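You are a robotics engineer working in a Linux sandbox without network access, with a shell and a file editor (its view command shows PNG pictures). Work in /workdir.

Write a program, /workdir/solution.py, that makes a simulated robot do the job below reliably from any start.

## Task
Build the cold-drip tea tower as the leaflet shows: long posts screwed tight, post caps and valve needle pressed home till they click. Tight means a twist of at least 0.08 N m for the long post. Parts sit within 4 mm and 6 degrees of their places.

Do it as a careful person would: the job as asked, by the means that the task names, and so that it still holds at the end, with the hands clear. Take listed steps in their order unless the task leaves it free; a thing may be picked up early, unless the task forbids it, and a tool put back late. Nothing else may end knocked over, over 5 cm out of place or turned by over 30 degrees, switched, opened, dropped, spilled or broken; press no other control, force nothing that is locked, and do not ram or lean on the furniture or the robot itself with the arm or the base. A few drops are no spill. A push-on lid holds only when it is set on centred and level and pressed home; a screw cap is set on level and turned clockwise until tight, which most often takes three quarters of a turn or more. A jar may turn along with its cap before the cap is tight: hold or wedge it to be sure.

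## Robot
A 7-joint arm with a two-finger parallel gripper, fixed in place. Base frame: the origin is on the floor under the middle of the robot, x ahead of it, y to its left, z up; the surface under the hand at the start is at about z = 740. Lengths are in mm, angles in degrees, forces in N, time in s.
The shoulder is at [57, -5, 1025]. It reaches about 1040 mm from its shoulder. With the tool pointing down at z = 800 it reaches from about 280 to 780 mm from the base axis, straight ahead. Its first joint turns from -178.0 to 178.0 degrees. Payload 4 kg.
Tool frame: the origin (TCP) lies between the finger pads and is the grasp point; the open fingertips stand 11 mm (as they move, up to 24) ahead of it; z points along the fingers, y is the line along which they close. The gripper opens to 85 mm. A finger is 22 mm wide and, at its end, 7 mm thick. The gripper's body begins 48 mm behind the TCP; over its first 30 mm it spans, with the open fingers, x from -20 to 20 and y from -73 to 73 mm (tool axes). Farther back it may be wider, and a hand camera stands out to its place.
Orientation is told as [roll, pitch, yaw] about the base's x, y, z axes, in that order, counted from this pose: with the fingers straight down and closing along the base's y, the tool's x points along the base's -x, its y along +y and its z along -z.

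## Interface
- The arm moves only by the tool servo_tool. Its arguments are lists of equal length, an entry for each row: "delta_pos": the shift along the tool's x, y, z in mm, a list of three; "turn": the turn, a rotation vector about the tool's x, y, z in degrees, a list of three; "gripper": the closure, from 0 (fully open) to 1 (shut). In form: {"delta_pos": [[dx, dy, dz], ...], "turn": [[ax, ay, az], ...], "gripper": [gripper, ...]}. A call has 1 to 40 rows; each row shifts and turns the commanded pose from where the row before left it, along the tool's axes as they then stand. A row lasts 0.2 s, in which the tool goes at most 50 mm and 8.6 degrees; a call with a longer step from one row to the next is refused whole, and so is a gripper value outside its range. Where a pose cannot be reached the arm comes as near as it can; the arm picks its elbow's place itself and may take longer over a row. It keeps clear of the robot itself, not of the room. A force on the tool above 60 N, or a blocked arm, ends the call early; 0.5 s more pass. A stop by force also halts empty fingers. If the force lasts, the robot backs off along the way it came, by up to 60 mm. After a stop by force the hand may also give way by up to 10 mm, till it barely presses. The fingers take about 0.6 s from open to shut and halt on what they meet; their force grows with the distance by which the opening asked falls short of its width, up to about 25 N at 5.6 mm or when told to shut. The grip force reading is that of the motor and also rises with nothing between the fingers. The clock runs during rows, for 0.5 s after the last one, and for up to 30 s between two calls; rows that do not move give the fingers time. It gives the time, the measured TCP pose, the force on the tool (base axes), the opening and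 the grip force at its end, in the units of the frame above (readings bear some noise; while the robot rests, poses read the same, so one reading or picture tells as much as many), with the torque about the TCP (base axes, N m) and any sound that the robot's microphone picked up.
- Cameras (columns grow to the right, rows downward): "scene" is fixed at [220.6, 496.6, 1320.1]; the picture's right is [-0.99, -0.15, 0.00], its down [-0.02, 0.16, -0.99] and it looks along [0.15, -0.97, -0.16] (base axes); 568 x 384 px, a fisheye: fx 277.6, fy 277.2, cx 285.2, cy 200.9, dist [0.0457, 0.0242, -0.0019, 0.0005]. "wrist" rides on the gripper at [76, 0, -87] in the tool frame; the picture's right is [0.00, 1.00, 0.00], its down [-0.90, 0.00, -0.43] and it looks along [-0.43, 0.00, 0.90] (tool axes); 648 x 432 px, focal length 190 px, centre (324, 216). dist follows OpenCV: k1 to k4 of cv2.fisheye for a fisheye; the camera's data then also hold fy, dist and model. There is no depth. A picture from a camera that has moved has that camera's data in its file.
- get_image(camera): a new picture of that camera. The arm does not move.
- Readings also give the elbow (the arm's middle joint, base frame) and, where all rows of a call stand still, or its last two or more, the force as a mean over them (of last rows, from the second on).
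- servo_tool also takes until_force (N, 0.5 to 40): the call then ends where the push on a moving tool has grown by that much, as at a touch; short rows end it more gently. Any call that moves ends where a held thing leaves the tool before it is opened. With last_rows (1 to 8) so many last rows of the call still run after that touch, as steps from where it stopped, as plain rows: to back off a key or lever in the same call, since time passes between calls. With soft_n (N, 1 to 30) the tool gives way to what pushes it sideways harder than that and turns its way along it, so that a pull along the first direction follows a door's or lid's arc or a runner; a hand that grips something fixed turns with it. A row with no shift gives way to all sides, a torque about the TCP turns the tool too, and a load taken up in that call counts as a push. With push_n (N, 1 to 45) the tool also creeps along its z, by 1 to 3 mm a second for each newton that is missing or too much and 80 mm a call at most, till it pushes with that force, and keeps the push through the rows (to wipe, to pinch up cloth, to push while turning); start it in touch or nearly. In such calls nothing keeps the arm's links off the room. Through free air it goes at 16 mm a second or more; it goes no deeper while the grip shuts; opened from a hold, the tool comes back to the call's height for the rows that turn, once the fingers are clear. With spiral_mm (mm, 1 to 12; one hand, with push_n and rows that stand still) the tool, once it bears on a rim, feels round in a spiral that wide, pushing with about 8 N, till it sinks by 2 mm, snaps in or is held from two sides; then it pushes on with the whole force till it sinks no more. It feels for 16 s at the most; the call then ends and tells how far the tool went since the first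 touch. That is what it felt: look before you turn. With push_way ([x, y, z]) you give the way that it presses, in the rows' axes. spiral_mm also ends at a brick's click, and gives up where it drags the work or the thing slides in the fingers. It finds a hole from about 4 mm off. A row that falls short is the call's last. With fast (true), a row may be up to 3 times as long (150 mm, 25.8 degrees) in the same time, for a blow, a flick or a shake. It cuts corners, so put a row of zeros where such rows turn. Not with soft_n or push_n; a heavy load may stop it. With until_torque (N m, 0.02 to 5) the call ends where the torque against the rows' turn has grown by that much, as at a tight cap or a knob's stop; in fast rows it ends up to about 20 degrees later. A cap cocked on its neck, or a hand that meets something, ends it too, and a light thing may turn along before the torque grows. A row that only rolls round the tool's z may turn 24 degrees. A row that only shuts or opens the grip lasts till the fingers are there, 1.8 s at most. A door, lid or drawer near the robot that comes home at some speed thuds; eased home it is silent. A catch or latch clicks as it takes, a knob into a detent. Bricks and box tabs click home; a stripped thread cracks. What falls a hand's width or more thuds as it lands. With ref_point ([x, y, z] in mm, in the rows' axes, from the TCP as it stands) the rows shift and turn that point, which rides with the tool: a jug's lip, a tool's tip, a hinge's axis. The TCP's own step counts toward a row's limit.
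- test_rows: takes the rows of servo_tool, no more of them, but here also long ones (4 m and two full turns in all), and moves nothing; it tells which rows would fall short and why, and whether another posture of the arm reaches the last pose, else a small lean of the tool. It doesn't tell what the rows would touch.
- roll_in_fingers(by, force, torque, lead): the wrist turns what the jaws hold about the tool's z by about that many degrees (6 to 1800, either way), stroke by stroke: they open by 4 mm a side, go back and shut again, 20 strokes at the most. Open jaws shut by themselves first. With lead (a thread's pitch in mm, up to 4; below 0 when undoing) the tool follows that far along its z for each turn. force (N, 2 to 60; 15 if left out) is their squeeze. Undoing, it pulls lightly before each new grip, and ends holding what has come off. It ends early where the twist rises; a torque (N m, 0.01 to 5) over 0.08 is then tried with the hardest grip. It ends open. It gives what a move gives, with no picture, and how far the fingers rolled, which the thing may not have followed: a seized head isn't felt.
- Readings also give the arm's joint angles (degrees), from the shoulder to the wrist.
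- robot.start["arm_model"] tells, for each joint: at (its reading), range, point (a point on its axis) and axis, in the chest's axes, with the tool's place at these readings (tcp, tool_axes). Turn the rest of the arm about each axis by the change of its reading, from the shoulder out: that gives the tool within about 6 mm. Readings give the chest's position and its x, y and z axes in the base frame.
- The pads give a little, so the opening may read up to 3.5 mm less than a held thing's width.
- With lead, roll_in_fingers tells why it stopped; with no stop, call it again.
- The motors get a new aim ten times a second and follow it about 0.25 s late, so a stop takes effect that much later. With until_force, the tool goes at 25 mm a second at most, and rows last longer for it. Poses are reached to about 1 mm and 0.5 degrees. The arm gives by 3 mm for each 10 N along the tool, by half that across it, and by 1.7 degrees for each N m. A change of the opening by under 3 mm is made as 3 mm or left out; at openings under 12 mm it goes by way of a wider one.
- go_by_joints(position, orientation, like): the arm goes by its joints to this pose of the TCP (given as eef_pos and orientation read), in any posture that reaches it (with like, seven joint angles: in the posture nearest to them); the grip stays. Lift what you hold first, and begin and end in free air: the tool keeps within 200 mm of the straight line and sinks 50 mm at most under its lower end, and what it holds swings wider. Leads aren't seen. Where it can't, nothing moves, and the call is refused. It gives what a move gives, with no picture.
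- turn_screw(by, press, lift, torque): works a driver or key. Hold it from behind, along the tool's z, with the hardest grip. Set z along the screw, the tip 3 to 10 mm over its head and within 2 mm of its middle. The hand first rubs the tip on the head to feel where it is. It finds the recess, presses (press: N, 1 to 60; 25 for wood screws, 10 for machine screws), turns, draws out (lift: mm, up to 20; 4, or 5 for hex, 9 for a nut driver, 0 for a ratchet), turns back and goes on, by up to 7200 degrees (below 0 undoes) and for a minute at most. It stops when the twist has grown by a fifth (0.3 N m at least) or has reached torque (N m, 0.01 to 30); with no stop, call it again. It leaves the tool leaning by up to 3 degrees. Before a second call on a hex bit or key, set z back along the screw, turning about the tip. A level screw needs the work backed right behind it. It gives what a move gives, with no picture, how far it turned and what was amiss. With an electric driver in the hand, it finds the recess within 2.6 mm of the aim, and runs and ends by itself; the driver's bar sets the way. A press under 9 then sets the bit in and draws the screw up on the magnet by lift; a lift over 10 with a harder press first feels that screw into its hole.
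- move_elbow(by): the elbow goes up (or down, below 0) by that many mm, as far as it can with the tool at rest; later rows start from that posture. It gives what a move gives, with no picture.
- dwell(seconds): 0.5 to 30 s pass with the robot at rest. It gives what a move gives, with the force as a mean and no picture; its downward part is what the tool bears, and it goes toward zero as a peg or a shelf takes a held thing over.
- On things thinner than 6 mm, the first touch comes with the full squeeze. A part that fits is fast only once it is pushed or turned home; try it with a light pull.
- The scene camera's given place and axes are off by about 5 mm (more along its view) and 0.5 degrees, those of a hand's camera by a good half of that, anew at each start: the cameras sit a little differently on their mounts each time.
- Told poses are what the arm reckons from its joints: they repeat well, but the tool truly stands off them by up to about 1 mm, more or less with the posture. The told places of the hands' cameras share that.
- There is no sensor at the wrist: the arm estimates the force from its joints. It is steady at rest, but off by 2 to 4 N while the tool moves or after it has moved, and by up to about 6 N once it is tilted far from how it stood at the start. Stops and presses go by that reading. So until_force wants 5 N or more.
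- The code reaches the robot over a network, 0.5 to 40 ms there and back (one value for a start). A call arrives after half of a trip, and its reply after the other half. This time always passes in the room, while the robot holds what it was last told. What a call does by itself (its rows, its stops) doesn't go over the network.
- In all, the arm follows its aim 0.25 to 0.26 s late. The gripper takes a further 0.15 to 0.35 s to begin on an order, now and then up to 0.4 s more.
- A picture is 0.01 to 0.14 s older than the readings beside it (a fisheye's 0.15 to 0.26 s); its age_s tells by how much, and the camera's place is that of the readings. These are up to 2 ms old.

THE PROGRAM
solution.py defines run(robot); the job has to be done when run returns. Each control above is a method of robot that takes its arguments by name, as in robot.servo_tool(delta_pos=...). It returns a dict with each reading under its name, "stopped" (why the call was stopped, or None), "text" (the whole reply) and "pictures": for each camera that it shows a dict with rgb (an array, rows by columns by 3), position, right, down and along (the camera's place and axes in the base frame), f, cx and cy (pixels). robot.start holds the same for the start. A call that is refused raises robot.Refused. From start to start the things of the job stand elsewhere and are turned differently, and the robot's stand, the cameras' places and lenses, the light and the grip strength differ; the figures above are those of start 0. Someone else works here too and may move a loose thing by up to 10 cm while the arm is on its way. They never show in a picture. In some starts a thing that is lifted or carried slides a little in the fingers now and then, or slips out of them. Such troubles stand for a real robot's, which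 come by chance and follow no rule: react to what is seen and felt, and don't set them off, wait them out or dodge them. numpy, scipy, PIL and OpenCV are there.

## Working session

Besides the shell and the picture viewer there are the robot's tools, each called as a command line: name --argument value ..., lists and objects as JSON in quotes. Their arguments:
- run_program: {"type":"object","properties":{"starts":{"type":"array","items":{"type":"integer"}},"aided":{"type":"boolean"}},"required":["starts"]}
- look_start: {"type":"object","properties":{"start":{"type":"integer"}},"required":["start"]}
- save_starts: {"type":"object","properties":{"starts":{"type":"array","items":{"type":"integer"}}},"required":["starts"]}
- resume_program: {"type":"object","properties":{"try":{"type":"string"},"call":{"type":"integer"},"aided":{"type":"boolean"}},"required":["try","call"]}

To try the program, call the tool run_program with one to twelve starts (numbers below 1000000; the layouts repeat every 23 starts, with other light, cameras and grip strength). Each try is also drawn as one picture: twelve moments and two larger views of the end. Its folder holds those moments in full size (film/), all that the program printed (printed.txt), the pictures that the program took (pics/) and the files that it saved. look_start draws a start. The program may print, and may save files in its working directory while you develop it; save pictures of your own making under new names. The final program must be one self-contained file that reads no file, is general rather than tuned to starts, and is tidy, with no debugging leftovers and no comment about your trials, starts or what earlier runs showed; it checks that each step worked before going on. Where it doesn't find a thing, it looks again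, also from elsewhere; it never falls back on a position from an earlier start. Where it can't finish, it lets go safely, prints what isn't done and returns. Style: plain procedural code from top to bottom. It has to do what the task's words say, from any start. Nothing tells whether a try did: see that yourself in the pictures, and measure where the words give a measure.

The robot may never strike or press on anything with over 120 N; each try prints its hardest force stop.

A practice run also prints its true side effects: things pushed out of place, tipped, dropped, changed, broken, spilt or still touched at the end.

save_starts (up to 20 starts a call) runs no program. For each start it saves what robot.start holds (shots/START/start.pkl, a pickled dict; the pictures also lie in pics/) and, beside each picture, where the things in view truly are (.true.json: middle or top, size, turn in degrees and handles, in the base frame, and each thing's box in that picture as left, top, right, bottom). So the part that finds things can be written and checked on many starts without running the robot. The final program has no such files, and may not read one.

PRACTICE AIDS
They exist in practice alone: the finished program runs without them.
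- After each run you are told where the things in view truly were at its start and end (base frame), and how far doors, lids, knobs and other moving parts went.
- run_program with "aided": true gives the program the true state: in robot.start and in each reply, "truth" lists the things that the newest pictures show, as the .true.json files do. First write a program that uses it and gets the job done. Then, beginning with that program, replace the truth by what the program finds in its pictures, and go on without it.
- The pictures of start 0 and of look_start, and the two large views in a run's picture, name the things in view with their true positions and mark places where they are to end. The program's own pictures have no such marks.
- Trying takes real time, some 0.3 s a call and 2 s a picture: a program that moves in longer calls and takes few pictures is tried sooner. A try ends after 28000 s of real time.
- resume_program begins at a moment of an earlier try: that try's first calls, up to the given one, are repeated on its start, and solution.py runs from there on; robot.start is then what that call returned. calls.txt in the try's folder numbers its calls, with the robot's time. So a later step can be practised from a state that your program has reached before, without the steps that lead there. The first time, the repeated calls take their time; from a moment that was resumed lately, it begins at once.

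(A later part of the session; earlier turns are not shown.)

```bash
cd /workdir; ls; wc -l src/* dev/*; cat src/a_head.py src/b_fit.py
```

```text
dev
pics
runs
shots
solution.py
src
start0
v
   114 src/a_head.py
   275 src/b_fit.py
   265 src/c_move.py
   286 src/d_find.py
   134 src/e_look.py
    94 src/f_plan.py
   282 src/g_work.py
   136 src/h_run.py
    19 dev/L.py
    14 dev/build.py
     7 dev/cache_014_start23.pkl
     4 dev/cache_014_start24.pkl
     8 dev/cache_014_start26.pkl
     7 dev/cache_014_start27.pkl
     6 dev/cache_014_start28.pkl
     9 dev/cache_014_start31.pkl
    11 dev/cache_014_start32.pkl
     9 dev/cache_014_start33.pkl
     3 dev/cache_014_start34.pkl
    12 dev/cache_014_start39.pkl
     7 dev/cache_014_start41.pkl
    11 dev/crop.py
    15 dev/exp.py
    17 dev/geo.py
    17 dev/hand.py
    12 dev/held.py
     2 dev/k2.npy
    17 dev/kin.py
    16 dev/leaf.py
    93 dev/lib0.py
     6 dev/m1.py
    16 dev/m2.py
     6 dev/m3.py
    65 dev/meas.py
    23 dev/mkheld.py
    11 dev/mont.py
    12 dev/o1.py
    12 dev/o2.py
    98 dev/off.py
    23 dev/p1.py
    10 dev/p2.py
     6 dev/q.py
    14 dev/s1.py
    29 dev/s2.py
    40 dev/s3.py
    16 dev/s4.py
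    22 dev/s5.py
     9 dev/s6.py
    10 dev/sub.py
    19 dev/t1.py
    11 dev/t2.py
    19 dev/t3.py
     6 dev/tr.py
    46 dev/z_dev.py
  2431 total
"""Builds the cold-drip tea tower in the order of its leaflet.

Every part is known as a stack of round segments. The program finds the parts by colour and
outline in the wrist camera's pictures, measures each held part and its seat in the same picture,
lowers it under a force guard and looks at the result. Lengths are in mm, angles in degrees.
A pose is a 4 x 4 matrix; a part's origin is the middle of its foot and its z is its axis.
"""
from functools import cache
from types import SimpleNamespace

import cv2
import numpy as np
from scipy.spatial.transform import Rotation

TABLE = 740.0
RACK_FLOOR, RACK_TOP = TABLE + 6, TABLE + 30
UP = np.array([0.0, 0.0, 1.0])
POST_CIRCLE = 66.0
POST_PLACES = [(POST_CIRCLE * np.cos(a), POST_CIRCLE * np.sin(a)) for a in np.radians([90, 210, 330])]


def segment(z0, z1, r0, r1=None, bore=0.0, at=(0.0, 0.0)):
    """A round piece from height z0 (radius r0) to z1 (radius r1); without a radius it is a hole."""
    return SimpleNamespace(z0=z0, z1=z1, r0=r0, r1=r0 if r1 is None else r1, bore=bore, at=np.array(at))


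def post(shoulder, top):
    return [segment(0, shoulder, 7.94), segment(shoulder, top - 2.3, 3.95), segment(top - 2.3, top, 3.95, 2.5)]


def plug(spigot, radius, bore):
    return [segment(0, 7.2, spigot), segment(7.2, 15.9, radius), segment(15.9, 17, radius, radius - 1, bore)]


SHAPES = {
    'base': [segment(3, 23.3, 94.5), segment(24, 29, 43, bore=39.9), segment(24, 24, 0, bore=39.9)]
            + [segment(24, 34.7, 2.7, at=place) for place in POST_PLACES],
    'ring': [segment(0, 15, 80, bore=26), segment(0, 0, 0, bore=26)]
            + [segment(0, 15, 0, bore=4.4, at=place) for place in POST_PLACES],
    'long post': post(134, 162),
    'short post': post(66, 91),
    'needle': [segment(0, 4, 2.3, 3.95), segment(4, 116, 3.95), segment(116, 118, 3.95, 2.9)],
    'carafe': [segment(0, 31, 38), segment(31, 56, 38, 24), segment(56, 78, 24, bore=20.4)],
    'leaf glass': [segment(0, 9.5, 6.8), segment(9.5, 54, 24.8), segment(54, 72, 29.7, bore=21.5)],
    'water glass': [segment(0, 9.5, 6.8), segment(9.5, 40, 24.8), segment(40, 94, 29.7, bore=26)],
    'funnel': [segment(0, 7.2, 19.4), segment(7.2, 16.7, 26.85), segment(7.7, 7.7, 0, bore=4.8)],
    'spreader': plug(20.5, 28.6, 8.8),
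    'lid': plug(24.8, 30.05, 8.35),
    'filter': [segment(0, 4, 18.5, 20.7), segment(4, 72, 3.9), segment(72, 74, 3.9, 2.5)],
    'ice grid': [segment(0, 4, 23, 25.1), segment(4, 64.7, 7.4), segment(64.7, 66, 7.4, 6.5, bore=4.4)],
    'cap': [segment(0, 12, 9.5), segment(12, 15.5, 9.5, 8.6), segment(15.5, 18.5, 8.6, 6.4), segment(18.5, 20.5, 6.4, 3)],
}
SHAPES['base marks'] = SHAPES['base'][3:]
SHAPES['ring marks'] = [segment(15, 15, 0, bore=4.4, at=place) for place in POST_PLACES]
RACKED = ('long post', 'short post', 'needle')
GLASSES = ('carafe', 'leaf glass', 'water glass')

state = SimpleNamespace()


# ---------------------------------------------------------------- geometry

def pose_of(position=(0, 0, 0), rotation=np.eye(3)):
    pose = np.eye(4)
    pose[:3, :3], pose[:3, 3] = rotation, position
    return pose


def turn_by(vector):
    return Rotation.from_rotvec(np.asarray(vector, float), degrees=True).as_matrix()


def turn_of(rotation):
    return Rotation.from_matrix(rotation).as_rotvec(degrees=True)


def standing(x, y, z=TABLE, yaw=0.0):
    return pose_of((x, y, z), turn_by([0, 0, yaw]))


def carried(pose, points):
    return np.asarray(points, float) @ pose[:3, :3].T + pose[:3, 3]


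def shifted(pose, shift):
    return pose_of(shift) @ pose


def nudged(pose, step, frame):
    """The pose moved by step: a shift along the frame's axes and a turn about them."""
    return frame @ pose_of(step[:3], turn_by(step[3:])) @ np.linalg.inv(frame) @ pose


def unit(vectors):
    return vectors / (np.linalg.norm(vectors, axis=-1, keepdims=True) + 1e-12)


def lean_of(pose):
    return np.degrees(np.arccos(np.clip(pose[2, 2], -1, 1)))


def yaw_of(pose):
    return np.degrees(np.arctan2(pose[1, 0], pose[0, 0]))


def wrapped(angle, period=360.0):
    return (angle + period / 2) % period - period / 2


def finger_reach(opening):
    """How far the fingertips stand ahead of the TCP."""
    return min(24.5, np.sqrt(57.15 ** 2 - (opening / 2 - 5.2) ** 2) - 32.3)


# ---------------------------------------------------------------- outlines in pictures

def view_of(picture, tool, opening):
    """A picture with its gradients and its camera's pose."""
    axes = np.stack([picture['right'], picture['down'], picture['along']], 1)
    told = pose_of(picture['position'], Rotation.from_matrix(axes).as_matrix())
    image = cv2.GaussianBlur(picture['rgb'].astype(np.float32), (0, 0), 0.6)
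    linear = cv2.GaussianBlur(picture['rgb'].astype(np.float32) ** 2 / 255, (0, 0), 0.6)
    light = cv2.GaussianBlur(linear, (0, 0), 8.0) + 15
    slope = [cv2.Scharr(linear, cv2.CV_32F, *axis) / 32 / light for axis in ((1, 0), (0, 1))]
    slope = [2.2 * s - 1.2 * s.mean(2, keepdims=True) for s in slope]  # hue tells more than shading does
    noise = max(float(np.median(np.linalg.norm(slope[0][:230], axis=2))), 0.014)
    view = SimpleNamespace(told=told, told_f=picture['f'], centre=np.array([picture['cx'], picture['cy']]) - 0.5,
                           image=image, slope=[s / noise for s in slope], tool=tool, opening=opening, masks={})
    correct_camera(view)
    return view


def correct_camera(view):
    view.camera = view.told @ pose_of(state.mount[:3], turn_by(state.mount[3:6]))
    view.f = view.told_f * (1 + state.mount[6] / 100)


def in_camera(view, points):
    return (points - view.camera[:3, 3]) @ view.camera[:3, :3]


def project(view, points):
    local = in_camera(view, points)
    return view.centre + view.f * local[..., :2] / np.maximum(local[..., 2:], 1.0)


def sample(image, pixels, how=cv2.INTER_LINEAR):
    grid = pixels.reshape(-1, pixels.shape[-2], 2).astype(np.float32)
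    return cv2.remap(image, grid, None, how).reshape(pixels.shape[:-1] + image.shape[2:])


def behind_shape(points, eye, shape, pose, margin):
    """Which points a shape, grown by the margin, hides from the eye."""
    inverse = np.linalg.inv(pose)
    start = carried(inverse, points)
    way = carried(inverse, eye) - start + 1e-9
    hidden = np.zeros(len(points), bool)
    for piece in shape:
        if not piece.r0:
            continue
        ends = (np.array([[piece.z0 - margin], [piece.z1 + margin]]) - start[:, 2]) / way[:, 2]
        first, last = np.clip(np.sort(ends, 0), 0, 1)
        side = start[:, :2] - piece.at
        nearest = np.clip(-(side * way[:, :2]).sum(1) / (way[:, :2] ** 2).sum(1), first, last)
        along = np.stack([nearest, first, last])
        radii = np.linalg.norm(side + along[..., None] * way[:, :2], axis=2)
        outside = np.interp(start[:, 2] + along * way[:, 2], [piece.z0, piece.z1], [piece.r0, piece.r1])
        hidden |= (last > first) & (radii < outside + margin).any(0) & (radii.max(0) > piece.bore - margin)
    return hidden


def gripper_boxes(opening):
    """Fingers, links and body as boxes (lowest corner, highest corner) in the tool's frame."""
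    half, tip = opening / 2, finger_reach(opening)
    right = [((-11.5, half, tip - 38), (11.5, half + 8, tip + 0.5)),
             ((-9, half + 7, tip - 40), (9, half + 15, tip - 6)),
             ((-19, max(half - 6, 5), tip - 56), (19, half + 32, tip - 37)),
             ((-20, max(half / 2 - 4, 5), -60), (20, min(half + 50, 73), tip - 54)),
             ((-20, 20, -95), (20, 66 + half / 6, -48))]
    left = [((lo[0], -hi[1], lo[2]), (hi[0], -lo[1], hi[2])) for lo, hi in right]
    return np.array(right + left + [((-20, -40, -100), (20, 40, -47)), ((-38, -38, -145), (38, 38, -99))], float)


def behind_gripper(view, points):
    inverse = np.linalg.inv(view.tool)
    start = carried(inverse, points)[:, None, None]
    way = carried(inverse, view.camera[:3, 3]) - start + 1e-9
    ends = (gripper_boxes(view.opening) - start) / way
    return (np.maximum(ends.min(2).max(2), 0) < np.minimum(ends.max(2).min(2), 1)).any(1)


def in_sight(view, points, covers=(), border=4):
    """Which points lie in the picture, hidden neither by the gripper nor by the covering (name, pose) pairs."""
    pixels = project(view, points)
    size = np.array(view.image.shape[1::-1])
    seen = (pixels > border).all(1) & (pixels < size - border).all(1) & (in_camera(view, points)[:, 2] > 20)
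    seen &= ~behind_gripper(view, points)
    for name, pose in covers:
        seen &= ~behind_shape(points, view.camera[:3, 3], SHAPES[name], pose, 0.7)
    return seen


def outline(view, name, pose, covers=(), spacing=2.0):
    """The visible points of a part's rims and flanks, the outline's normals in the picture, and the points whose
    motion they show. For a slim piece these lie on its axis, since its width tells nothing sure of its distance."""
    shape = SHAPES[name]
    eye = carried(np.linalg.inv(pose), view.camera[:3, 3])
    gap = spacing * np.linalg.norm(eye - [0, 0, shape[-1].z1 / 2]) / view.f
    middles, spokes, ways, rims = [], [], [], set()
    for piece in shape:
        for z, radius in ((piece.z0, piece.r0 or piece.bore), (piece.z1, piece.r1), (piece.z1, piece.bore)):
            if radius:
                rims.add((*piece.at, z, radius))
        if piece.r0 and piece.z1 - piece.z0 > 5:
            z = np.arange(piece.z0 + gap / 2, piece.z1, gap * (3 if piece.z1 - piece.z0 > 5 * piece.r0 else 1))
            flare = (piece.r1 - piece.r0) / (piece.z1 - piece.z0)
            side = eye[:2] - piece.at
            cosine = (piece.r0 + flare * (eye[2] - piece.z0)) / np.linalg.norm(side)
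            if abs(cosine) < 0.98:
                for angle in np.arctan2(side[1], side[0]) + np.array([-1, 1]) * np.arccos(cosine):
                    out = np.array([np.cos(angle), np.sin(angle), 0])
                    middles.append(np.c_[np.tile(piece.at, (len(z), 1)), z])
                    spokes.append((piece.r0 + flare * (z[:, None] - piece.z0)) * out)
                    ways.append(np.tile(flare * out + UP, (len(z), 1)))
    for x, y, z, radius in sorted(rims):
        angle = np.linspace(0, 2 * np.pi, int(np.clip(2 * np.pi * radius / gap, 16, 160)), endpoint=False)
        middles.append(np.tile([x, y, z], (len(angle), 1)))
        spokes.append(radius * np.c_[np.cos(angle), np.sin(angle), 0 * angle])
        ways.append(np.cross(UP, spokes[-1]))
    middles, spokes, ways = map(np.concatenate, (middles, spokes, ways))
    points = carried(pose, middles + spokes)
    movers = carried(pose, middles + spokes * (np.linalg.norm(spokes, axis=1, keepdims=True) > 10))
    seen = in_sight(view, points, covers)
    on_bore = np.isclose(np.linalg.norm(spokes, axis=1), shape[-1].bore)
    if name not in GLASSES:
        seen &= ~behind_shape(points, view.camera[:3, 3], shape, pose, -0.15) | on_bore & (name == 'funnel' and eye[2] > 40)
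    if name in RACKED and pose[2, 2] > 0.9 and pose[2, 3] < RACK_FLOOR + 8:
        seen &= points[:, 2] > RACK_TOP
    if name in ('cap', 'lid', 'spreader'):  # rounded rims show only in the silhouette
        seen &= on_bore | ~behind_shape(2 * points - view.camera[:3, 3], view.camera[:3, 3], shape, pose, -0.3)
    along = unit(project(view, points + 0.1 * unit(ways) @ pose[:3, :3].T) - project(view, points))[seen]
    return points[seen], np.stack([along[:, 1], -along[:, 0]], 1), movers[seen]


def edge_strength(view, pixels, normals, how=cv2.INTER_LINEAR):
    """The change of colour across the normals, in units of the picture's noise."""
    across = sum(sample(view.slope[k], pixels, how) * normals[..., k:k + 1] for k in (0, 1))
    return np.sqrt((across ** 2).sum(-1))


def nearest_edges(view, points, normals, window):
    """How far each outline point lies from the picture's edge along its normal, and that edge's weight."""
    offsets = np.arange(-window - 0.5, window + 0.51, 0.5)
    pixels = project(view, points)[:, None] + offsets[:, None] * normals[:, None]
    strength = edge_strength(view, pixels, normals[:, None], cv2.INTER_CUBIC)
    before, here, after = strength[:, :-2], strength[:, 1:-1], strength[:, 2:]
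    merit = ((here >= before) & (here > after)) * np.sqrt(here) * np.exp(-0.5 * (offsets[1:-1] / window) ** 2)
    pick = np.arange(len(points)), merit.argmax(1)
    before, here, after = before[pick], here[pick], after[pick]
    distance = offsets[1:-1][pick[1]] + 0.25 * (after - before) / np.maximum(2 * here - before - after, 1e-6)
    weight = (merit[pick] > 0) * np.clip((here - 1.5) / 4.0, 0, 1)
    return np.where(weight > 0, distance, 0.0), weight


def pixel_rates(view, points, normals, frame):
    """Pixels along the normals for each mm of shift and each degree of turn in the frame."""
    local = in_camera(view, points)
    rate = np.c_[normals, -(normals * local[:, :2]).sum(1) / local[:, 2]] * (view.f / local[:, 2:])
    rate = rate @ view.camera[:3, :3].T
    turning = np.radians(np.cross(points - frame[:3, 3], rate))
    return np.c_[rate @ frame[:3, :3], turning @ frame[:3, :3]]


def match_weights(distance, weight, window):
    """Weights that shut out edges far from the outline; neighbouring points count as partly one."""
    return 2.0 * weight / (1 + (distance / (0.3 * window + 0.05)) ** 2)


def fit_together(views, parts, spread, frame, covers=(), windows=(3, 2, 1.5, 1, 1), first=np.zeros(6)):
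    """Moves the outlines of (name, pose) pairs as one body onto the pictures' edges, beginning at a first step.

    spread says how far the body may be off in the six ways of the frame (0: not at all).
    Gives the step in these six ways and the share of the outlines that lies on an edge.
    """
    stiffness = 1 / np.maximum(spread, 1e-3) ** 2
    gone, drawn_at, share = first, np.inf, 0.0
    for window in windows:
        if abs(gone - drawn_at).max() > 0.7:
            drawn_at, undo = gone, np.linalg.inv(nudged(np.eye(4), gone, frame))
            lines = [(view, *outline(view, name, nudged(pose, gone, frame), [cover for cover in covers if cover[1] is not pose]))
                     for view in views for name, pose in parts]
            lines = [line for line in lines if len(line[1])]
        if sum(len(line[1]) for line in lines) < 12:
            return gone, 0.0
        since = nudged(undo, gone, frame)
        rate = np.concatenate([pixel_rates(view, carried(since, movers), normals, frame) for view, _, normals, movers in lines])
        distance, weight = np.hstack([nearest_edges(view, carried(since, points), normals, window) for view, points, normals, _ in lines])
        step = np.zeros(6)
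        for _ in range(4):
            weighted = rate.T * match_weights(distance - rate @ step, weight, window)
            step = np.linalg.solve(weighted @ rate + np.diag(stiffness), weighted @ distance - stiffness * gone)
        gone = gone + step
        share = float(np.mean(np.minimum(2 * weight, 1) * (abs(distance - rate @ step) < 0.7)))
    return gone, share


def step_between(pose, other, frame):
    move = np.linalg.inv(frame) @ other @ np.linalg.inv(pose) @ frame
    return np.r_[move[:3, 3], turn_of(move[:3, :3])]


def fit(views, name, pose, spread, frame=None, covers=(), windows=(3, 2, 1.5, 1, 1), first=None):
    """Fits one part that is expected at the pose, beginning there or at a first pose. Gives its pose and share."""
    frame = pose_of(pose[:3, 3]) if frame is None else frame
    first = step_between(pose, pose if first is None else first, frame)
    step, share = fit_together(views, [(name, pose)], np.array(spread, float), frame, covers, windows, first)
    return nudged(pose, step, frame), share


def outline_scores(views, name, pose, moves, covers=()):
    """How well the part's outline lies on edges after each of the moves (poses applied in the base frame)."""
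    total, count = np.zeros(len(moves)), 0
    for view in views:
        points, normals, _ = outline(view, name, pose, covers, spacing=3.0)
        if len(points):
            moved = points @ moves[:, :3, :3].transpose(0, 2, 1) + moves[:, None, :3, 3]
            strength = edge_strength(view, project(view, moved), normals[None])
            total += (strength ** 2 / (strength ** 2 + 16)).sum(1)
            count += len(points)
    return total / max(count, 30)


def grid_steps(ranges):
    """All steps that combine the given values; ranges maps one of the six ways to its values."""
    steps = np.zeros((int(np.prod([len(values) for values in ranges.values()])), 6))
    for way, values in zip(ranges, np.meshgrid(*ranges.values())):
        steps[:, way] = values.ravel()
    return steps


def moves_in(frame, steps):
    moves = np.tile(np.eye(4), (len(steps), 1, 1))
    moves[:, :3, :3], moves[:, :3, 3] = turn_by(steps[:, 3:]), steps[:, :3]
    return frame @ moves @ np.linalg.inv(frame)


def span(reach, step):
    return np.arange(-round(reach / step), round(reach / step) + 1) * step


def search(views, name, pose, ranges, frame=None, covers=()):
    """The pose on a grid round the given one whose outline lies best on edges, with its score."""
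    moves = moves_in(pose_of(pose[:3, 3]) if frame is None else frame, grid_steps(ranges))
    scores = outline_scores(views, name, pose, moves, covers)
    return moves[scores.argmax()] @ pose, float(scores.max())


def calibrate(views, parts):
    """Finds the camera's true mount and focal length from standing parts seen from several sides."""
    names, poses = [name for name, _ in parts], [pose for _, pose in parts]
    spread = np.r_[3, 3, 3, 0.4, 0.4, 0.4, 0.7, np.full(3 * len(parts), 30)]
    for window in (4, 4, 3, 2, 1.5, 1, 1):
        rates, distances, weights = [], [], []
        for view in views:
            for k, name in enumerate(names):
                points, normals, _ = outline(view, name, poses[k])
                if len(points):
                    rate = np.zeros((len(points), len(spread)))
                    rate[:, :6] = -pixel_rates(view, points, normals, view.camera)
                    rate[:, 6] = ((project(view, points) - view.centre) * normals).sum(1) / 100
                    rate[:, 7 + 3 * k:10 + 3 * k] = pixel_rates(view, points, normals, pose_of(poses[k][:3, 3]))[:, [0, 1, 5]]
                    distance, weight = nearest_edges(view, points, normals, window)
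                    rates.append(rate)
                    distances.append(distance)
                    weights.append(weight)
        rate, distance, weight = map(np.concatenate, (rates, distances, weights))
        gone = np.r_[state.mount, np.zeros(3 * len(parts))]
        step = np.zeros(len(spread))
        for _ in range(4):
            weighted = rate.T * match_weights(distance - rate @ step, weight, window)
            step = np.linalg.solve(weighted @ rate + np.diag(spread ** -2), weighted @ distance - gone / spread ** 2)
        state.mount = state.mount + step[:7]
        for k, (x, y, yaw) in enumerate(step[7:].reshape(-1, 3)):
            poses[k] = nudged(poses[k], np.array([x, y, 0, 0, 0, yaw]), pose_of(poses[k][:3, 3]))
        for view in views:
            correct_camera(view)
    return poses, float(np.median(abs(distance - rate @ step)[weight > 0.5]))
```

```bash
cd /workdir; cat src/c_move.py src/d_find.py
```

```text
# ---------------------------------------------------------------- room for the arm

SHOULDER = np.array([60.0, 0.0, 1024.8])
UPPER_ARM, FOREARM, HAND = 420.8, 314.3, 309.5
DOWN = np.diag([1.0, -1.0, -1.0])
OVER_LOOSE_PARTS = TABLE + 112
CORNERS = np.array([(x, y, z) for x in (-1, 1) for y in (-1, 1) for z in (-1, 1)])
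MOUNT = pose_of([76.35, 0, -86.0], np.array([[0, 1, 0], [-0.9026, 0, -0.4305], [-0.4305, 0, 0.9026]]).T)


class Trouble(Exception):
    """A step did not go as planned."""


def bearing(point):
    return np.degrees(np.arctan2(point[1], point[0] - SHOULDER[0]))


def facing(point, turn=0.0, tilt=0.0):
    """The tool's axes over a point: turn 0 has the camera on the far side, tilt leans the fingers toward it."""
    return turn_by([0, 0, bearing(point) + turn]) @ DOWN @ turn_by([0, tilt, 0])


def arm_terms(tool):
    """A tool pose as bearing, radius, height, turn of the wrist and lean; these blend into smooth paths."""
    point = tool[:3, 3]
    rotation = turn_by([0, 0, -bearing(point)]) @ tool[:3, :3] @ DOWN
    lean = unit(np.cross(UP, rotation[:, 2])) * np.degrees(np.arccos(np.clip(rotation[2, 2], -1, 1)))
    turn = yaw_of(turn_by(-lean) @ rotation)
    return np.r_[bearing(point), np.linalg.norm((point - SHOULDER)[:2]), point[2], turn, lean[:2]]


def tools_from(terms):
    terms = np.atleast_2d(terms)
    about = turn_by(terms[:, :1] * UP)
    tools = np.tile(np.eye(4), (len(terms), 1, 1))
    tools[:, :3, :3] = about @ turn_by(np.c_[terms[:, 4:], 0 * terms[:, 0]]) @ turn_by(terms[:, 3:4] * UP) @ DOWN
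    tools[:, :3, 3] = about[:, :, 0] * terms[:, 1:2] + [SHOULDER[0], 0, 0] + terms[:, 2:3] * UP
    return tools


def arm_for(tools):
    """Elbow and wrist for each tool pose, and how much reach is to spare there."""
    wrist = tools[:, :3, 3] - HAND * tools[:, :3, 2]
    far = np.linalg.norm(wrist - SHOULDER, axis=1, keepdims=True)
    line = (wrist - SHOULDER) / far
    along = (UPPER_ARM ** 2 - FOREARM ** 2 + far ** 2) / (2 * far)
    elbow = SHOULDER + along * line + np.sqrt(np.maximum(UPPER_ARM ** 2 - along ** 2, 0)) * unit(UP - line * line[:, 2:])
    bend = np.degrees(np.arccos(np.clip((unit(wrist - elbow) * tools[:, :3, 2]).sum(1), -1, 1)))
    return elbow, wrist, np.min([far[:, 0] - 255, 724 - far[:, 0], 3 * (112 - bend)], axis=0)


def box_points(low, high, gap):
    grid = np.stack(np.meshgrid(*[np.linspace(a, b, int((b - a) / gap) + 2) for a, b in zip(low, high)]), -1).reshape(-1, 3)
    return grid[(np.isclose(grid, low) | np.isclose(grid, high)).any(1)]


@cache
def shape_points(name, gap=8.0):
    points = []
    for piece in SHAPES[name]:
        for z in np.linspace(piece.z0, piece.z1, int((piece.z1 - piece.z0) / gap) + 2 if piece.r0 else 0):
            radius = np.interp(z, [piece.z0, piece.z1], [piece.r0, piece.r1])
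            angle = np.linspace(0, 2 * np.pi, int(2 * np.pi * radius / gap) + 6, endpoint=False)
            points.append(np.c_[piece.at + radius * np.c_[np.cos(angle), np.sin(angle)], z + 0 * angle])
    return np.concatenate(points)


@cache
def hand_points(opening, gap=9.0):
    """Points all over the hand and its camera, in the tool's frame."""
    boxes = list(gripper_boxes(opening)) + [((57, -17, -120), (102, 17, -79)), ((30, -9, -128), (70, 9, -97)),
                                            ((-61, -19, -122), (-28, 19, -79)), ((30, -47, -172), (85, 47, -140))]
    return np.concatenate([box_points(low, high, gap if high[2] > -85 else 1.6 * gap) for low, high in boxes])


def distance_to(thing, points):
    local = (points - thing.pose[:3, 3]) @ thing.pose[:3, :3]
    if thing.name not in SHAPES:
        beyond = abs(local) - thing.half_size
        return np.linalg.norm(np.maximum(beyond, 0), axis=-1) + np.minimum(beyond.max(-1), 0)
    x, y, z = np.moveaxis(local, -1, 0)
    nearest = np.full(z.shape, np.inf)
    for piece in SHAPES[thing.name]:
        if piece.r0:
            radius = np.hypot(x - piece.at[0], y - piece.at[1])
            side = radius - np.interp(z, [piece.z0, piece.z1], [piece.r0, piece.r1])
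            side = np.maximum(side, piece.bore - radius) if piece.bore else side
            height = np.maximum(piece.z0 - z, z - piece.z1)
            nearest = np.minimum(nearest, np.hypot(np.maximum(side, 0), np.maximum(height, 0)) + np.minimum(np.maximum(side, height), 0))
    return nearest


def bounds_of(thing):
    points = carried(thing.pose, shape_points(thing.name) if thing.name in SHAPES else CORNERS * thing.half_size)
    return points.min(0), points.max(0)


def room(tools, points, obstacles, enough=30.0):
    """The free room round the arm, and round the points that ride on the tool, at each of the tool's poses."""
    elbow, wrist, _ = arm_for(tools)
    ends = np.stack([np.tile(SHOULDER, (len(tools), 1)), elbow, wrist, tools[:, :3, 3] - 170 * tools[:, :3, 2]], 1)
    along = np.linspace(0, 1, 12)[:, None]
    clouds = [((1 - along) * ends[:, k, None] + along * ends[:, k + 1, None], thickness) for k, thickness in enumerate((65, 60, 47))]
    clouds.append((points @ tools[:, :3, :3].transpose(0, 2, 1) + tools[:, None, :3, 3], 0))
    bounds = np.array([bounds_of(thing) for thing in obstacles]).reshape(-1, 2, 3)
    free = np.full(len(tools), enough)
    for cloud, thickness in clouds:
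        axes = np.ascontiguousarray(cloud.reshape(-1, 3).T)
        lows, highs = bounds[:, 0] - enough - thickness, bounds[:, 1] + enough + thickness
        for k in np.flatnonzero(((lows < axes.max(1)) & (highs > axes.min(1))).all(1)):
            near = np.flatnonzero(((axes > lows[k, :, None]) & (axes < highs[k, :, None])).all(0))
            np.minimum.at(free, near // cloud.shape[1], distance_to(obstacles[k], axes[:, near].T) - thickness)
    return free


def obstacles_but(*spared):
    return [thing for thing in state.things + state.fixtures
            if thing is not state.held and not any(thing is other for other in spared)]


def blend(first, last, step=25.0):
    """Tool poses on the way between two sets of arm terms, about a step apart."""
    change = abs(last - first)
    length = max(np.linalg.norm([np.radians(change[0]) * max(first[1], last[1]), *change[1:3]]),
                 5.6 * (abs(last[0] + last[3] - first[0] - first[3]) + np.linalg.norm(change[4:])))
    return tools_from(np.linspace(first, last, int(length / step) + 2)[1:])


def raised(terms, height):
    """The terms at another height, drawn in or pushed out as far as the reach asks."""
    options = np.tile(terms, (61, 1))
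    options[:, 1] += np.r_[0, np.outer(np.arange(5, 155, 5), [-1, 1]).ravel()]
    options[:, 2] = height
    return options[np.argmax(arm_for(tools_from(options))[2] > 0)]


def riding_points():
    """Points all over the hand and its load, in the tool's frame."""
    points = hand_points(state.opening, 14.0)
    return np.r_[points, carried(state.in_hand, shape_points(state.held.name, 12.0))] if state.held else points


def plan_route(start, goal):
    """Up, across and down, no higher than it takes to keep the hand and its load well clear."""
    points, obstacles = riding_points(), obstacles_but()
    ends = room(tools_from([start, goal]), points, obstacles)

    def clear(first, last, wanted):
        tools = blend(first, last)
        return arm_for(tools)[2].min() > -8 and room(tools, points, obstacles).min() >= wanted

    for wanted in (25, 12, 4):
        stops = []
        for terms, free in zip((start, goal), ends):
            stops.append([terms] if free >= wanted else [])
            last = terms
            for height in np.arange(terms[2] + 30, 1280, 30):
                higher = raised(terms, height)
                if not clear(last, higher, min(wanted, free - 1.5)):
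                    break
                last = higher
                stops[-1].append(higher)
        stops = [[terms for terms in side if carried(tools_from(terms)[0], points)[:, 2].min() > OVER_LOOSE_PARTS - 4] for side in stops]
        pairs = [(a, b) for a in stops[0] for b in stops[1] if abs(a[2] - b[2]) <= 15 or a is stops[0][0] or b is stops[1][0]]
        for first, last in sorted(pairs, key=lambda pair: pair[0][2] + pair[1][2]):
            if clear(first, last, wanted):
                return [start, first, last, goal]
    raise Trouble('there is no clear way for the arm')


# ---------------------------------------------------------------- moving

def take(reply):
    state.reply = reply
    rotation = Rotation.from_euler('xyz', reply['orientation'], degrees=True).as_matrix() @ np.diag([-1.0, 1.0, -1.0])
    state.tool = pose_of(reply['eef_pos'], rotation)
    state.opening = reply['gripper_width']
    state.clicks += any('heard' in line and 'snap' in line for line in reply['text'].splitlines())
    heard(reply)  # dev
    return reply


def follow(tools, settle=0, **guard):
    """Takes the tool through the poses, one row each. Tells whether it got to the end without a stop."""
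    tools = np.array([state.tool, *tools] + [tools[-1]] * settle)
    steps = np.linalg.inv(tools[:-1]) @ tools[1:]
    for first in range(0, len(steps), 40):
        rows = steps[first:first + 40]
        reply = take(state.robot.servo_tool(delta_pos=rows[:, :3, 3].tolist(), turn=turn_of(rows[:, :3, :3]).tolist(),
                                            gripper=[state.closure] * len(rows), **guard))
        if state.held and ('left the tool' in (reply['stopped'] or '') or state.opening < GRIPS[state.held.name][1] - 6):
            state.held.pose = held_pose()
            state.lost, state.held = state.held, None
            raise Trouble(f'the {state.lost.name} slipped out of the fingers')
        if reply['stopped']:
            return False
    return True


def line_to(goal, step):
    shift, turn = goal[:3, 3] - state.tool[:3, 3], turn_of(goal[:3, :3] @ state.tool[:3, :3].T)
    count = int(max(np.linalg.norm(shift) / step, np.linalg.norm(turn) / min(8, step))) + 1
    return [pose_of(state.tool[:3, 3] + part * shift, turn_by(part * turn) @ state.tool[:3, :3])
            for part in np.linspace(0, 1, count + 1)[1:]]


def go_through(tools):
    """Moves through free air. A leaning tool makes the elbow swing aside, so it is then put up again now and then."""
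    rows = 7 if min(lean_of(tool) for tool in tools) < 150 else len(tools)
    for first in range(0, len(tools), rows):
        if not follow(tools[first:first + rows], settle=1):
            raise Trouble('the arm was stopped: ' + state.reply['stopped'])
        sunk = arm_for(state.tool[None])[0][0, 2] - state.reply['elbow'][2]
        if sunk > 20:
            take(state.robot.move_elbow(by=sunk))
            note('  elbow', sunk, arm_for(state.tool[None])[0][0] - state.reply['elbow'], state.reply['joint angles'])
    if np.linalg.norm((state.tool - tools[-1])[:3, 3]) > 20:
        raise Trouble('the arm fell short of its goal')


def move(goal, step=20.0):
    go_through(line_to(goal, step))


def move_by(shift, step=20.0):
    move(shifted(state.tool, shift), step)


def feel_by(shift, force=6.0, step=1.5):
    """Moves slowly till the tool meets something. Tells whether it did."""
    return not follow(line_to(shifted(state.tool, shift), step), until_force=force)


def travel(goal):
    start = arm_terms(state.tool)
    last_joint = state.reply['joint angles'][6]
    start[3] = last_joint + wrapped(start[3] - last_joint)
    stops = plan_route(start, arm_terms(goal))
    tools = [tool for first, last in zip(stops, stops[1:]) if first is not last
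             for tool in blend(first, last, 30.0 if state.held else 44.0)]
    go_through(tools)


def set_opening(opening):
    state.closure = float(np.clip(1 - opening / 85, 0, 1))
    follow([state.tool])


def look():
    """A picture from the wrist; the camera's place also tells the tool's more finely than the readings do."""
    view = view_of(state.robot.get_image(camera='wrist')['pictures']['wrist'], None, state.opening)
    view.tool = state.tool = view.told @ np.linalg.inv(MOUNT)
    return view


def box(name, pose, half_size):
    return SimpleNamespace(name=name, pose=pose, half_size=np.array(half_size, float))


def begin(robot):
    state.robot, state.mount, state.closure = robot, np.zeros(7), 0.0
    state.things, state.held, state.lost, state.clicks = [], None, None, 0
    state.fixtures = [box('table', pose_of([600, 0, TABLE - 50]), [2000, 2000, 50])]
    take(robot.start)


# ---------------------------------------------------------------- finding things

KIT = {'base': 1, 'ring': 2, 'long post': 3, 'short post': 3, 'needle': 1, 'carafe': 1, 'leaf glass': 1,
       'water glass': 1, 'funnel': 1, 'spreader': 1, 'lid': 1, 'filter': 1, 'ice grid': 1, 'cap': 3}
MATERIAL = {'base': 'wood', 'ring': 'wood', 'lid': 'wood', 'long post': 'brass', 'short post': 'brass',
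            'needle': 'copper', 'carafe': 'glass', 'leaf glass': 'glass', 'water glass': 'glass',
            'funnel': 'grey', 'filter': 'grey', 'ice grid': 'grey', 'spreader': 'green', 'cap': 'black'}
CELL = 3.0


def hues(image):
    """Red and blue against green, and brightness, all as logarithms."""
    logs = np.log(cv2.GaussianBlur(image, (0, 0), 0.7) + 4)
    return np.stack([logs[..., 0] - logs[..., 1], logs[..., 2] - logs[..., 1], logs.mean(-1)], -1)


def plane(xs, ys, z):
    return np.stack([*np.meshgrid(xs, ys, indexing='ij'), np.full((len(xs), len(ys)), z)], -1)


def table_hue(view):
    points = plane(np.arange(350, 850, 8), np.arange(-450, 450, 8), TABLE).reshape(-1, 3)
    found = sample(hues(view.image), project(view, points[in_sight(view, points)])[None])[0]
    alike = np.linalg.norm((found[::20, None] - found[None]) * [1, 1, 0.1], axis=2) < 0.03
    return np.median(found[alike[alike.sum(1).argmax()]], 0)


def material_in(view, material):
    """For each pixel, how much it looks like the material, from 0 to 1."""
    if material not in view.masks:
        red, blue, light = np.moveaxis(hues(view.image) - state.table_hue, 2, 0)

        def over(value, width=0.03):
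            return np.clip(0.5 + value / width, 0, 1)

        view.masks.update(
            table=over(0.04 - np.hypot(red, 0.8 * blue), 0.015) * over(light + 0.8, 0.2),
            wood=over(red - 0.06) * over(blue + 1.1 * red + 0.06) * over(-0.1 - light, 0.2),
            pale=over(red - 0.05) * over(-blue - 0.1) * over(blue + 0.6) * over(light + 0.7, 0.2) * over(-blue - red),
            brass=over(-blue - 0.55, 0.2) * over(red - 0.03) * over(-0.42 * blue - red + 0.05, 0.1),
            copper=over(red - 0.36, 0.1) * over(red + 0.5 * blue, 0.1),
            glass=over(-red - 0.035, 0.02) * over(red + 0.22) * over(blue + 0.01) * over(0.2 - blue) * over(light + 0.85, 0.2),
            grey=over(blue - 0.06) * over(0.01 - red) * over(light + 1.1, 0.2),
            green=over(-red - 0.22, 0.1) * over(0.05 - blue),
            black=over(-0.6 - light, 0.3) * over(0.1 - red) * over(blue + 0.08))
    return view.masks[material]


def open_pixels(view):
    """The pixels that the gripper does not cover."""
    if 'open' not in view.masks:
        height, width = view.image.shape[:2]
        rays = (plane(np.arange(0, height, 4), np.arange(0, width, 4), 0)[..., 1::-1] + 1.5 - view.centre) / view.f
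        far = carried(view.camera, 400 * np.dstack([rays, np.ones(rays.shape[:2])]))
        free = ~behind_gripper(view, far.reshape(-1, 3)).reshape(rays.shape[:2])
        free = cv2.erode(free.astype(np.float32), np.ones((3, 3)), borderValue=1)
        view.masks['open'] = cv2.resize(free, (width, height), interpolation=cv2.INTER_NEAREST)
    return view.masks['open']


def shown(view, points):
    return sample(open_pixels(view), project(view, points)) * (in_camera(view, points)[..., 2] > 20)


def material_at(views, material, points):
    """The share of the views that show the material at each point; near views count more."""
    total = weights = np.zeros(points.shape[:-1])
    for view in views:
        weight = shown(view, points) / (1 + (np.linalg.norm(points[..., :2] - view.camera[:2, 3], axis=-1) / 330) ** 4)
        total, weights = total + weight * sample(material_in(view, material), project(view, points)), weights + weight
    return total / (weights + 0.05)


def bare_table(views, points):
    """Where the table shows on a grid of points; specks and prints of its colour do not count."""
    bare = cv2.morphologyEx((material_at(views, 'table', points) > 0.25).astype(np.uint8), cv2.MORPH_OPEN, np.ones((3, 3)))
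    _, labels, sizes, _ = cv2.connectedComponentsWithStats(bare, connectivity=4)
    return (bare > 0) & (sizes[labels, cv2.CC_STAT_AREA] > 0.15 * bare.sum())


def table_edges(views):
    """The part of the table that the views show: nearest x, farthest x, rightmost y."""
    xs, ys = np.arange(100, 1250, 6.0), np.arange(-1000, 600, 6.0)
    bare = cv2.morphologyEx(bare_table(views, plane(xs, ys, TABLE)).astype(np.uint8), cv2.MORPH_OPEN, np.ones((5, 5)))
    rows, columns = xs[bare.sum(1) > 15], ys[bare.sum(0) > 15]
    if not len(rows) or not len(columns):
        raise Trouble('the table is not in sight')
    return rows[0], rows[-1], columns[0]


def disc(radius):
    offsets = span(radius + CELL, CELL)
    return np.clip((radius - np.hypot(*np.meshgrid(offsets, offsets))) / CELL + 0.5, 0, 1).astype(np.float32)


def mean_over(image, kernel):
    return cv2.filter2D(image.astype(np.float32), -1, kernel / kernel.sum(), borderType=cv2.BORDER_CONSTANT)


def peaks(scores, xs, ys, apart, count, least):
    found, scores = [], scores.copy()
    while len(found) < count and scores.max() > least:
        row, column = np.unravel_index(scores.argmax(), scores.shape)
        found.append((xs[row], ys[column]))
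        scores[np.hypot(xs[:, None] - xs[row], ys - ys[column]) < apart] = 0
    return found


def height_of(name):
    return max(piece.z1 for piece in SHAPES[name])


def radius_of(name):
    return max(piece.r0 for piece in SHAPES[name])


def middle_of(name, pose):
    return carried(pose, [0, 0, height_of(name) / 2])


def sections(name):
    """A few heights at which a standing part shows well, with its radius there."""
    heights = {'base': [15], 'ring': [9], 'filter': [2], 'ice grid': [2], 'cap': [9], 'long post': [50, 90, 125],
               'short post': [35, 60], 'needle': [45, 75, 105]}.get(name, [22, 45, 65] if name in GLASSES else [12])
    return [(z, next(piece.r0 for piece in SHAPES[name] if piece.z0 <= z <= piece.z1)) for z in heights]


def lying(name, x, y, yaw):
    """A part on its side with its middle over x, y and its top toward the yaw."""
    lean = {'leaf glass': 83.7}.get(name, 90.0)
    pose = standing(0, 0, 0, yaw) @ pose_of(rotation=turn_by([0, lean, 0]))
    lowest = carried(pose, shape_points(name, 2.0))[:, 2].min()
    return shifted(pose, [*(np.array([x, y]) - middle_of(name, pose)[:2]), TABLE - lowest])


def nearest_views(views, point, count):
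    useful = [view for view in views if in_sight(view, point[None], border=12)[0]]
    return sorted(useful, key=lambda view: np.linalg.norm(view.camera[:3, 3] - point))[:count]


def body_points(name):
    """Points that show the part's material from any side."""
    points = []
    for z, radius in sections(name):
        angle = np.linspace(0, 2 * np.pi, 12, endpoint=False)
        points.append(np.c_[0.68 * radius * np.cos(angle), 0.68 * radius * np.sin(angle), z + 0 * angle])
    return np.concatenate(points)


def silhouette(view, name, pose):
    mask = np.zeros(view.image.shape[:2], np.uint8)
    angle = np.linspace(0, 2 * np.pi, 24, endpoint=False)
    circle = np.c_[np.cos(angle), np.sin(angle)]
    for piece in SHAPES[name]:
        rims = carried(pose, np.r_[np.c_[piece.at + piece.r0 * circle, piece.z0 + 0 * angle],
                                   np.c_[piece.at + piece.r1 * circle, piece.z1 + 0 * angle]])
        if in_camera(view, rims)[:, 2].min() > 10:
            cv2.fillConvexPoly(mask, cv2.convexHull(np.round(16 * project(view, rims)).astype(np.int32)), 1, shift=4)
    return mask


def colour_match(views, name, pose, covers=()):
    """How much of the part's silhouette shows its material, and how much of a band round it does."""
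    sums = np.zeros((2, 2))
    for view in views:
        free = open_pixels(view) > 0
        for cover in covers:
            if behind_shape(carried(pose, body_points(name)), view.camera[:3, 3], SHAPES[cover[0]], cover[1], 0).any():
                free &= silhouette(view, *cover) == 0
        body = silhouette(view, name, pose)
        core, near, far = (cv2.erode(body, np.ones((3, 3))), *(cv2.dilate(body, np.ones((k, k))) for k in (3, 9)))
        for row, region in enumerate((core > 0, far > near)):
            values = material_in(view, MATERIAL[name])[region & free]
            sums[row] += values.sum(), len(values)
    return sums[:, 0] / (sums[:, 1] + 10)


def likeness(views, name, pose, share, covers=()):
    """How like the part the pictures look at the pose, from 0 to 1; share tells of its outline."""
    inside, outside = colour_match(views, name, pose, covers)
    return min(1.0, share * (1.5 if name in GLASSES else 1)) * min(1.0, inside / (0.9 if name in GLASSES else 0.6)) * (1 - 0.8 * outside)


def turned_to_marks(views, name, pose, covers=()):
    """Turns the base or a ring about its axis till its three studs or holes lie on those in the pictures."""
    tries = [pose @ standing(0, 0, 0, yaw) for yaw in range(-60, 60, 12)]
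    return max((search(views, name + ' marks', pose, {5: span(6, 0.5)}, pose, covers) for pose in tries), key=lambda pair: pair[1])[0]


def settle(views, name, pose, reach, covers=()):
    """Fits a part that rests about at the pose. Gives the pose and how like the part it looks, from 0 to 1."""
    frame = pose_of(middle_of(name, pose))
    pose, _ = search(views, name, pose, {0: span(reach, 1.5), 1: span(reach, 1.5)}, frame, covers)
    on_side = lean_of(pose) > 45
    pose, share = fit(views, name, pose, np.array([3, 3, 0, 0, 0, 3 if on_side else 0]), frame, covers, (2, 1.5, 1))
    if name in ('base', 'ring'):
        pose = turned_to_marks(views, name, pose, covers)
        pose, share = fit(views, name, pose, np.array([2, 2, 0, 0, 0, 2]), covers=covers, windows=(1.5, 1))
    return pose, likeness(views, name, pose, share, covers)


def candidates(views, name, xs, ys, free, layers):
    """Poses in which the part may stand or lie, with how like the part each looks."""
    def layer(z):
        if (MATERIAL[name], z) not in layers:
            layers[MATERIAL[name], z] = material_at(views, MATERIAL[name], plane(xs, ys, z))
        return layers[MATERIAL[name], z]

    foot = RACK_FLOOR if name in RACKED else TABLE
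    scores = np.mean([1.6 * mean_over(layer(foot + z), disc(radius)) - mean_over(layer(foot + z), disc(1.25 * radius + 6))
                      for z, radius in sections(name)], 0)
    if name in RACKED:
        scores *= mean_over(material_at(views, 'pale', plane(xs, ys, RACK_TOP)), disc(24)) > 0.25
    count = {'brass': 10, 'grey': 5, 'glass': 5, 'black': 8}.get(MATERIAL[name], KIT[name] + 2)
    found = []
    for x, y in peaks(scores * free, xs, ys, max(0.9 * radius_of(name), 15), count, 0.2):
        pose = standing(x, y, foot)
        found.append(settle(nearest_views(views, middle_of(name, pose), 4), name, pose, 9))
    if name in ('leaf glass', 'water glass'):
        for x, y in peaks(mean_over(layer(TABLE + 28), disc(30)) * free, xs, ys, 28, 7, 0.55):
            near = nearest_views(views, np.array([x, y, TABLE + 28]), 4)
            tries = [search(near, name, lying(name, x, y, yaw), {0: span(15, 3), 1: span(15, 3)}) for yaw in range(0, 360, 12)]
            tries.sort(key=lambda pair: -pair[1] * colour_match(near, name, pair[0])[0] ** 2)
            for pose, _ in tries[:3]:
                pose, _ = search(near, name, pose, {0: span(3, 1.5), 1: span(3, 1.5), 5: span(8, 2)}, pose_of(middle_of(name, pose)))
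                found.append(settle(near, name, pose, 0))
    return [SimpleNamespace(name=name, pose=pose, likeness=alike, built=False) for pose, alike in found]


def overlap(one, other):
    return min(distance_to(a, carried(b.pose, np.r_[body_points(b.name), [[0, 0, height_of(b.name) / 2]]])).min()
               for a, b in ((one, other), (other, one))) < 1


def find_parts(views, wanted, area, known=(), least=0.47):
    """The best-looking set of parts in the area (x from, x to, y from, y to); wanted gives the count for each name."""
    xs, ys = np.arange(*area[:2], CELL), np.arange(*area[2:], CELL)
    points = plane(xs, ys, TABLE + 30)
    free = np.min([np.minimum(distance_to(thing, points), distance_to(thing, points + [0, 0, 130]) + 8)
                   for thing in state.fixtures if thing.name in ('wall', 'leaflet')], 0) > 8
    layers, chosen = {}, []
    options = [option for name in wanted for option in candidates(views, name, xs, ys, free, layers)]
    state.options = options  # dev
    for option in sorted(options, key=lambda option: -option.likeness):
        if (option.likeness > least and sum(part.name == option.name for part in chosen) < wanted[option.name]
                and not any(overlap(option, part) for part in [*chosen, *known])):
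            chosen.append(option)
    return chosen


def find_leaflets(views, near, far, right):
    """The leaflets' stands, as slabs that lean back from where the bare table ends."""
    xs, ys = np.arange(near + 300, far, CELL), np.arange(right, 900, CELL)
    points = plane(xs, ys, TABLE + 4)
    taken = ~bare_table(views, points)
    for thing in state.things:
        taken &= distance_to(thing, points) > 12
    taken = cv2.morphologyEx(taken.astype(np.uint8), cv2.MORPH_OPEN, np.ones((33, 33)), borderValue=0)
    slabs = []
    for first in range(0, len(ys), 15):
        rows = np.flatnonzero(taken[:, first:first + 15].any(1))
        if len(rows):
            pose = pose_of([xs[rows[0]], ys[first] + 21, TABLE], turn_by([0, 30, 0])) @ pose_of([60, 0, 155])
            slabs.append(box('leaflet', pose, [60, 23, 160]))
    return slabs


def find_other_things(views, area):
    """Whatever else covers the table, as boxes: the pale wooden rack and holder are low, the rest may be higher."""
    xs, ys = np.arange(*area[:2], CELL), np.arange(*area[2:], CELL)
    points = plane(xs, ys, TABLE + 10)
    pale = material_at(views, 'pale', points) > 0.4
    taken = ~bare_table(views, points) & (np.max([shown(view, points) for view in views], 0) > 0.5)
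    for thing in state.things + state.fixtures[1:]:
        if thing.name not in RACKED:
            taken &= np.min([distance_to(thing, points + [0, 0, z]) for z in (0, 45, 200)], 0) > np.where(pale, 0, 14)
    count, labels = cv2.connectedComponents(cv2.morphologyEx(taken.astype(np.uint8), cv2.MORPH_OPEN, disc(13).round().astype(np.uint8)))
    boxes = []
    for label in range(1, count):
        middle, size, yaw = cv2.minAreaRect(points[labels == label][:, :2].astype(np.float32))
        if max(size) > 80:
            height = 30 if pale[labels == label].mean() > 0.5 else 80
            boxes.append(box('other', standing(*middle, TABLE + height / 2, yaw), [size[0] / 2, size[1] / 2, height / 2]))
    return boxes
```

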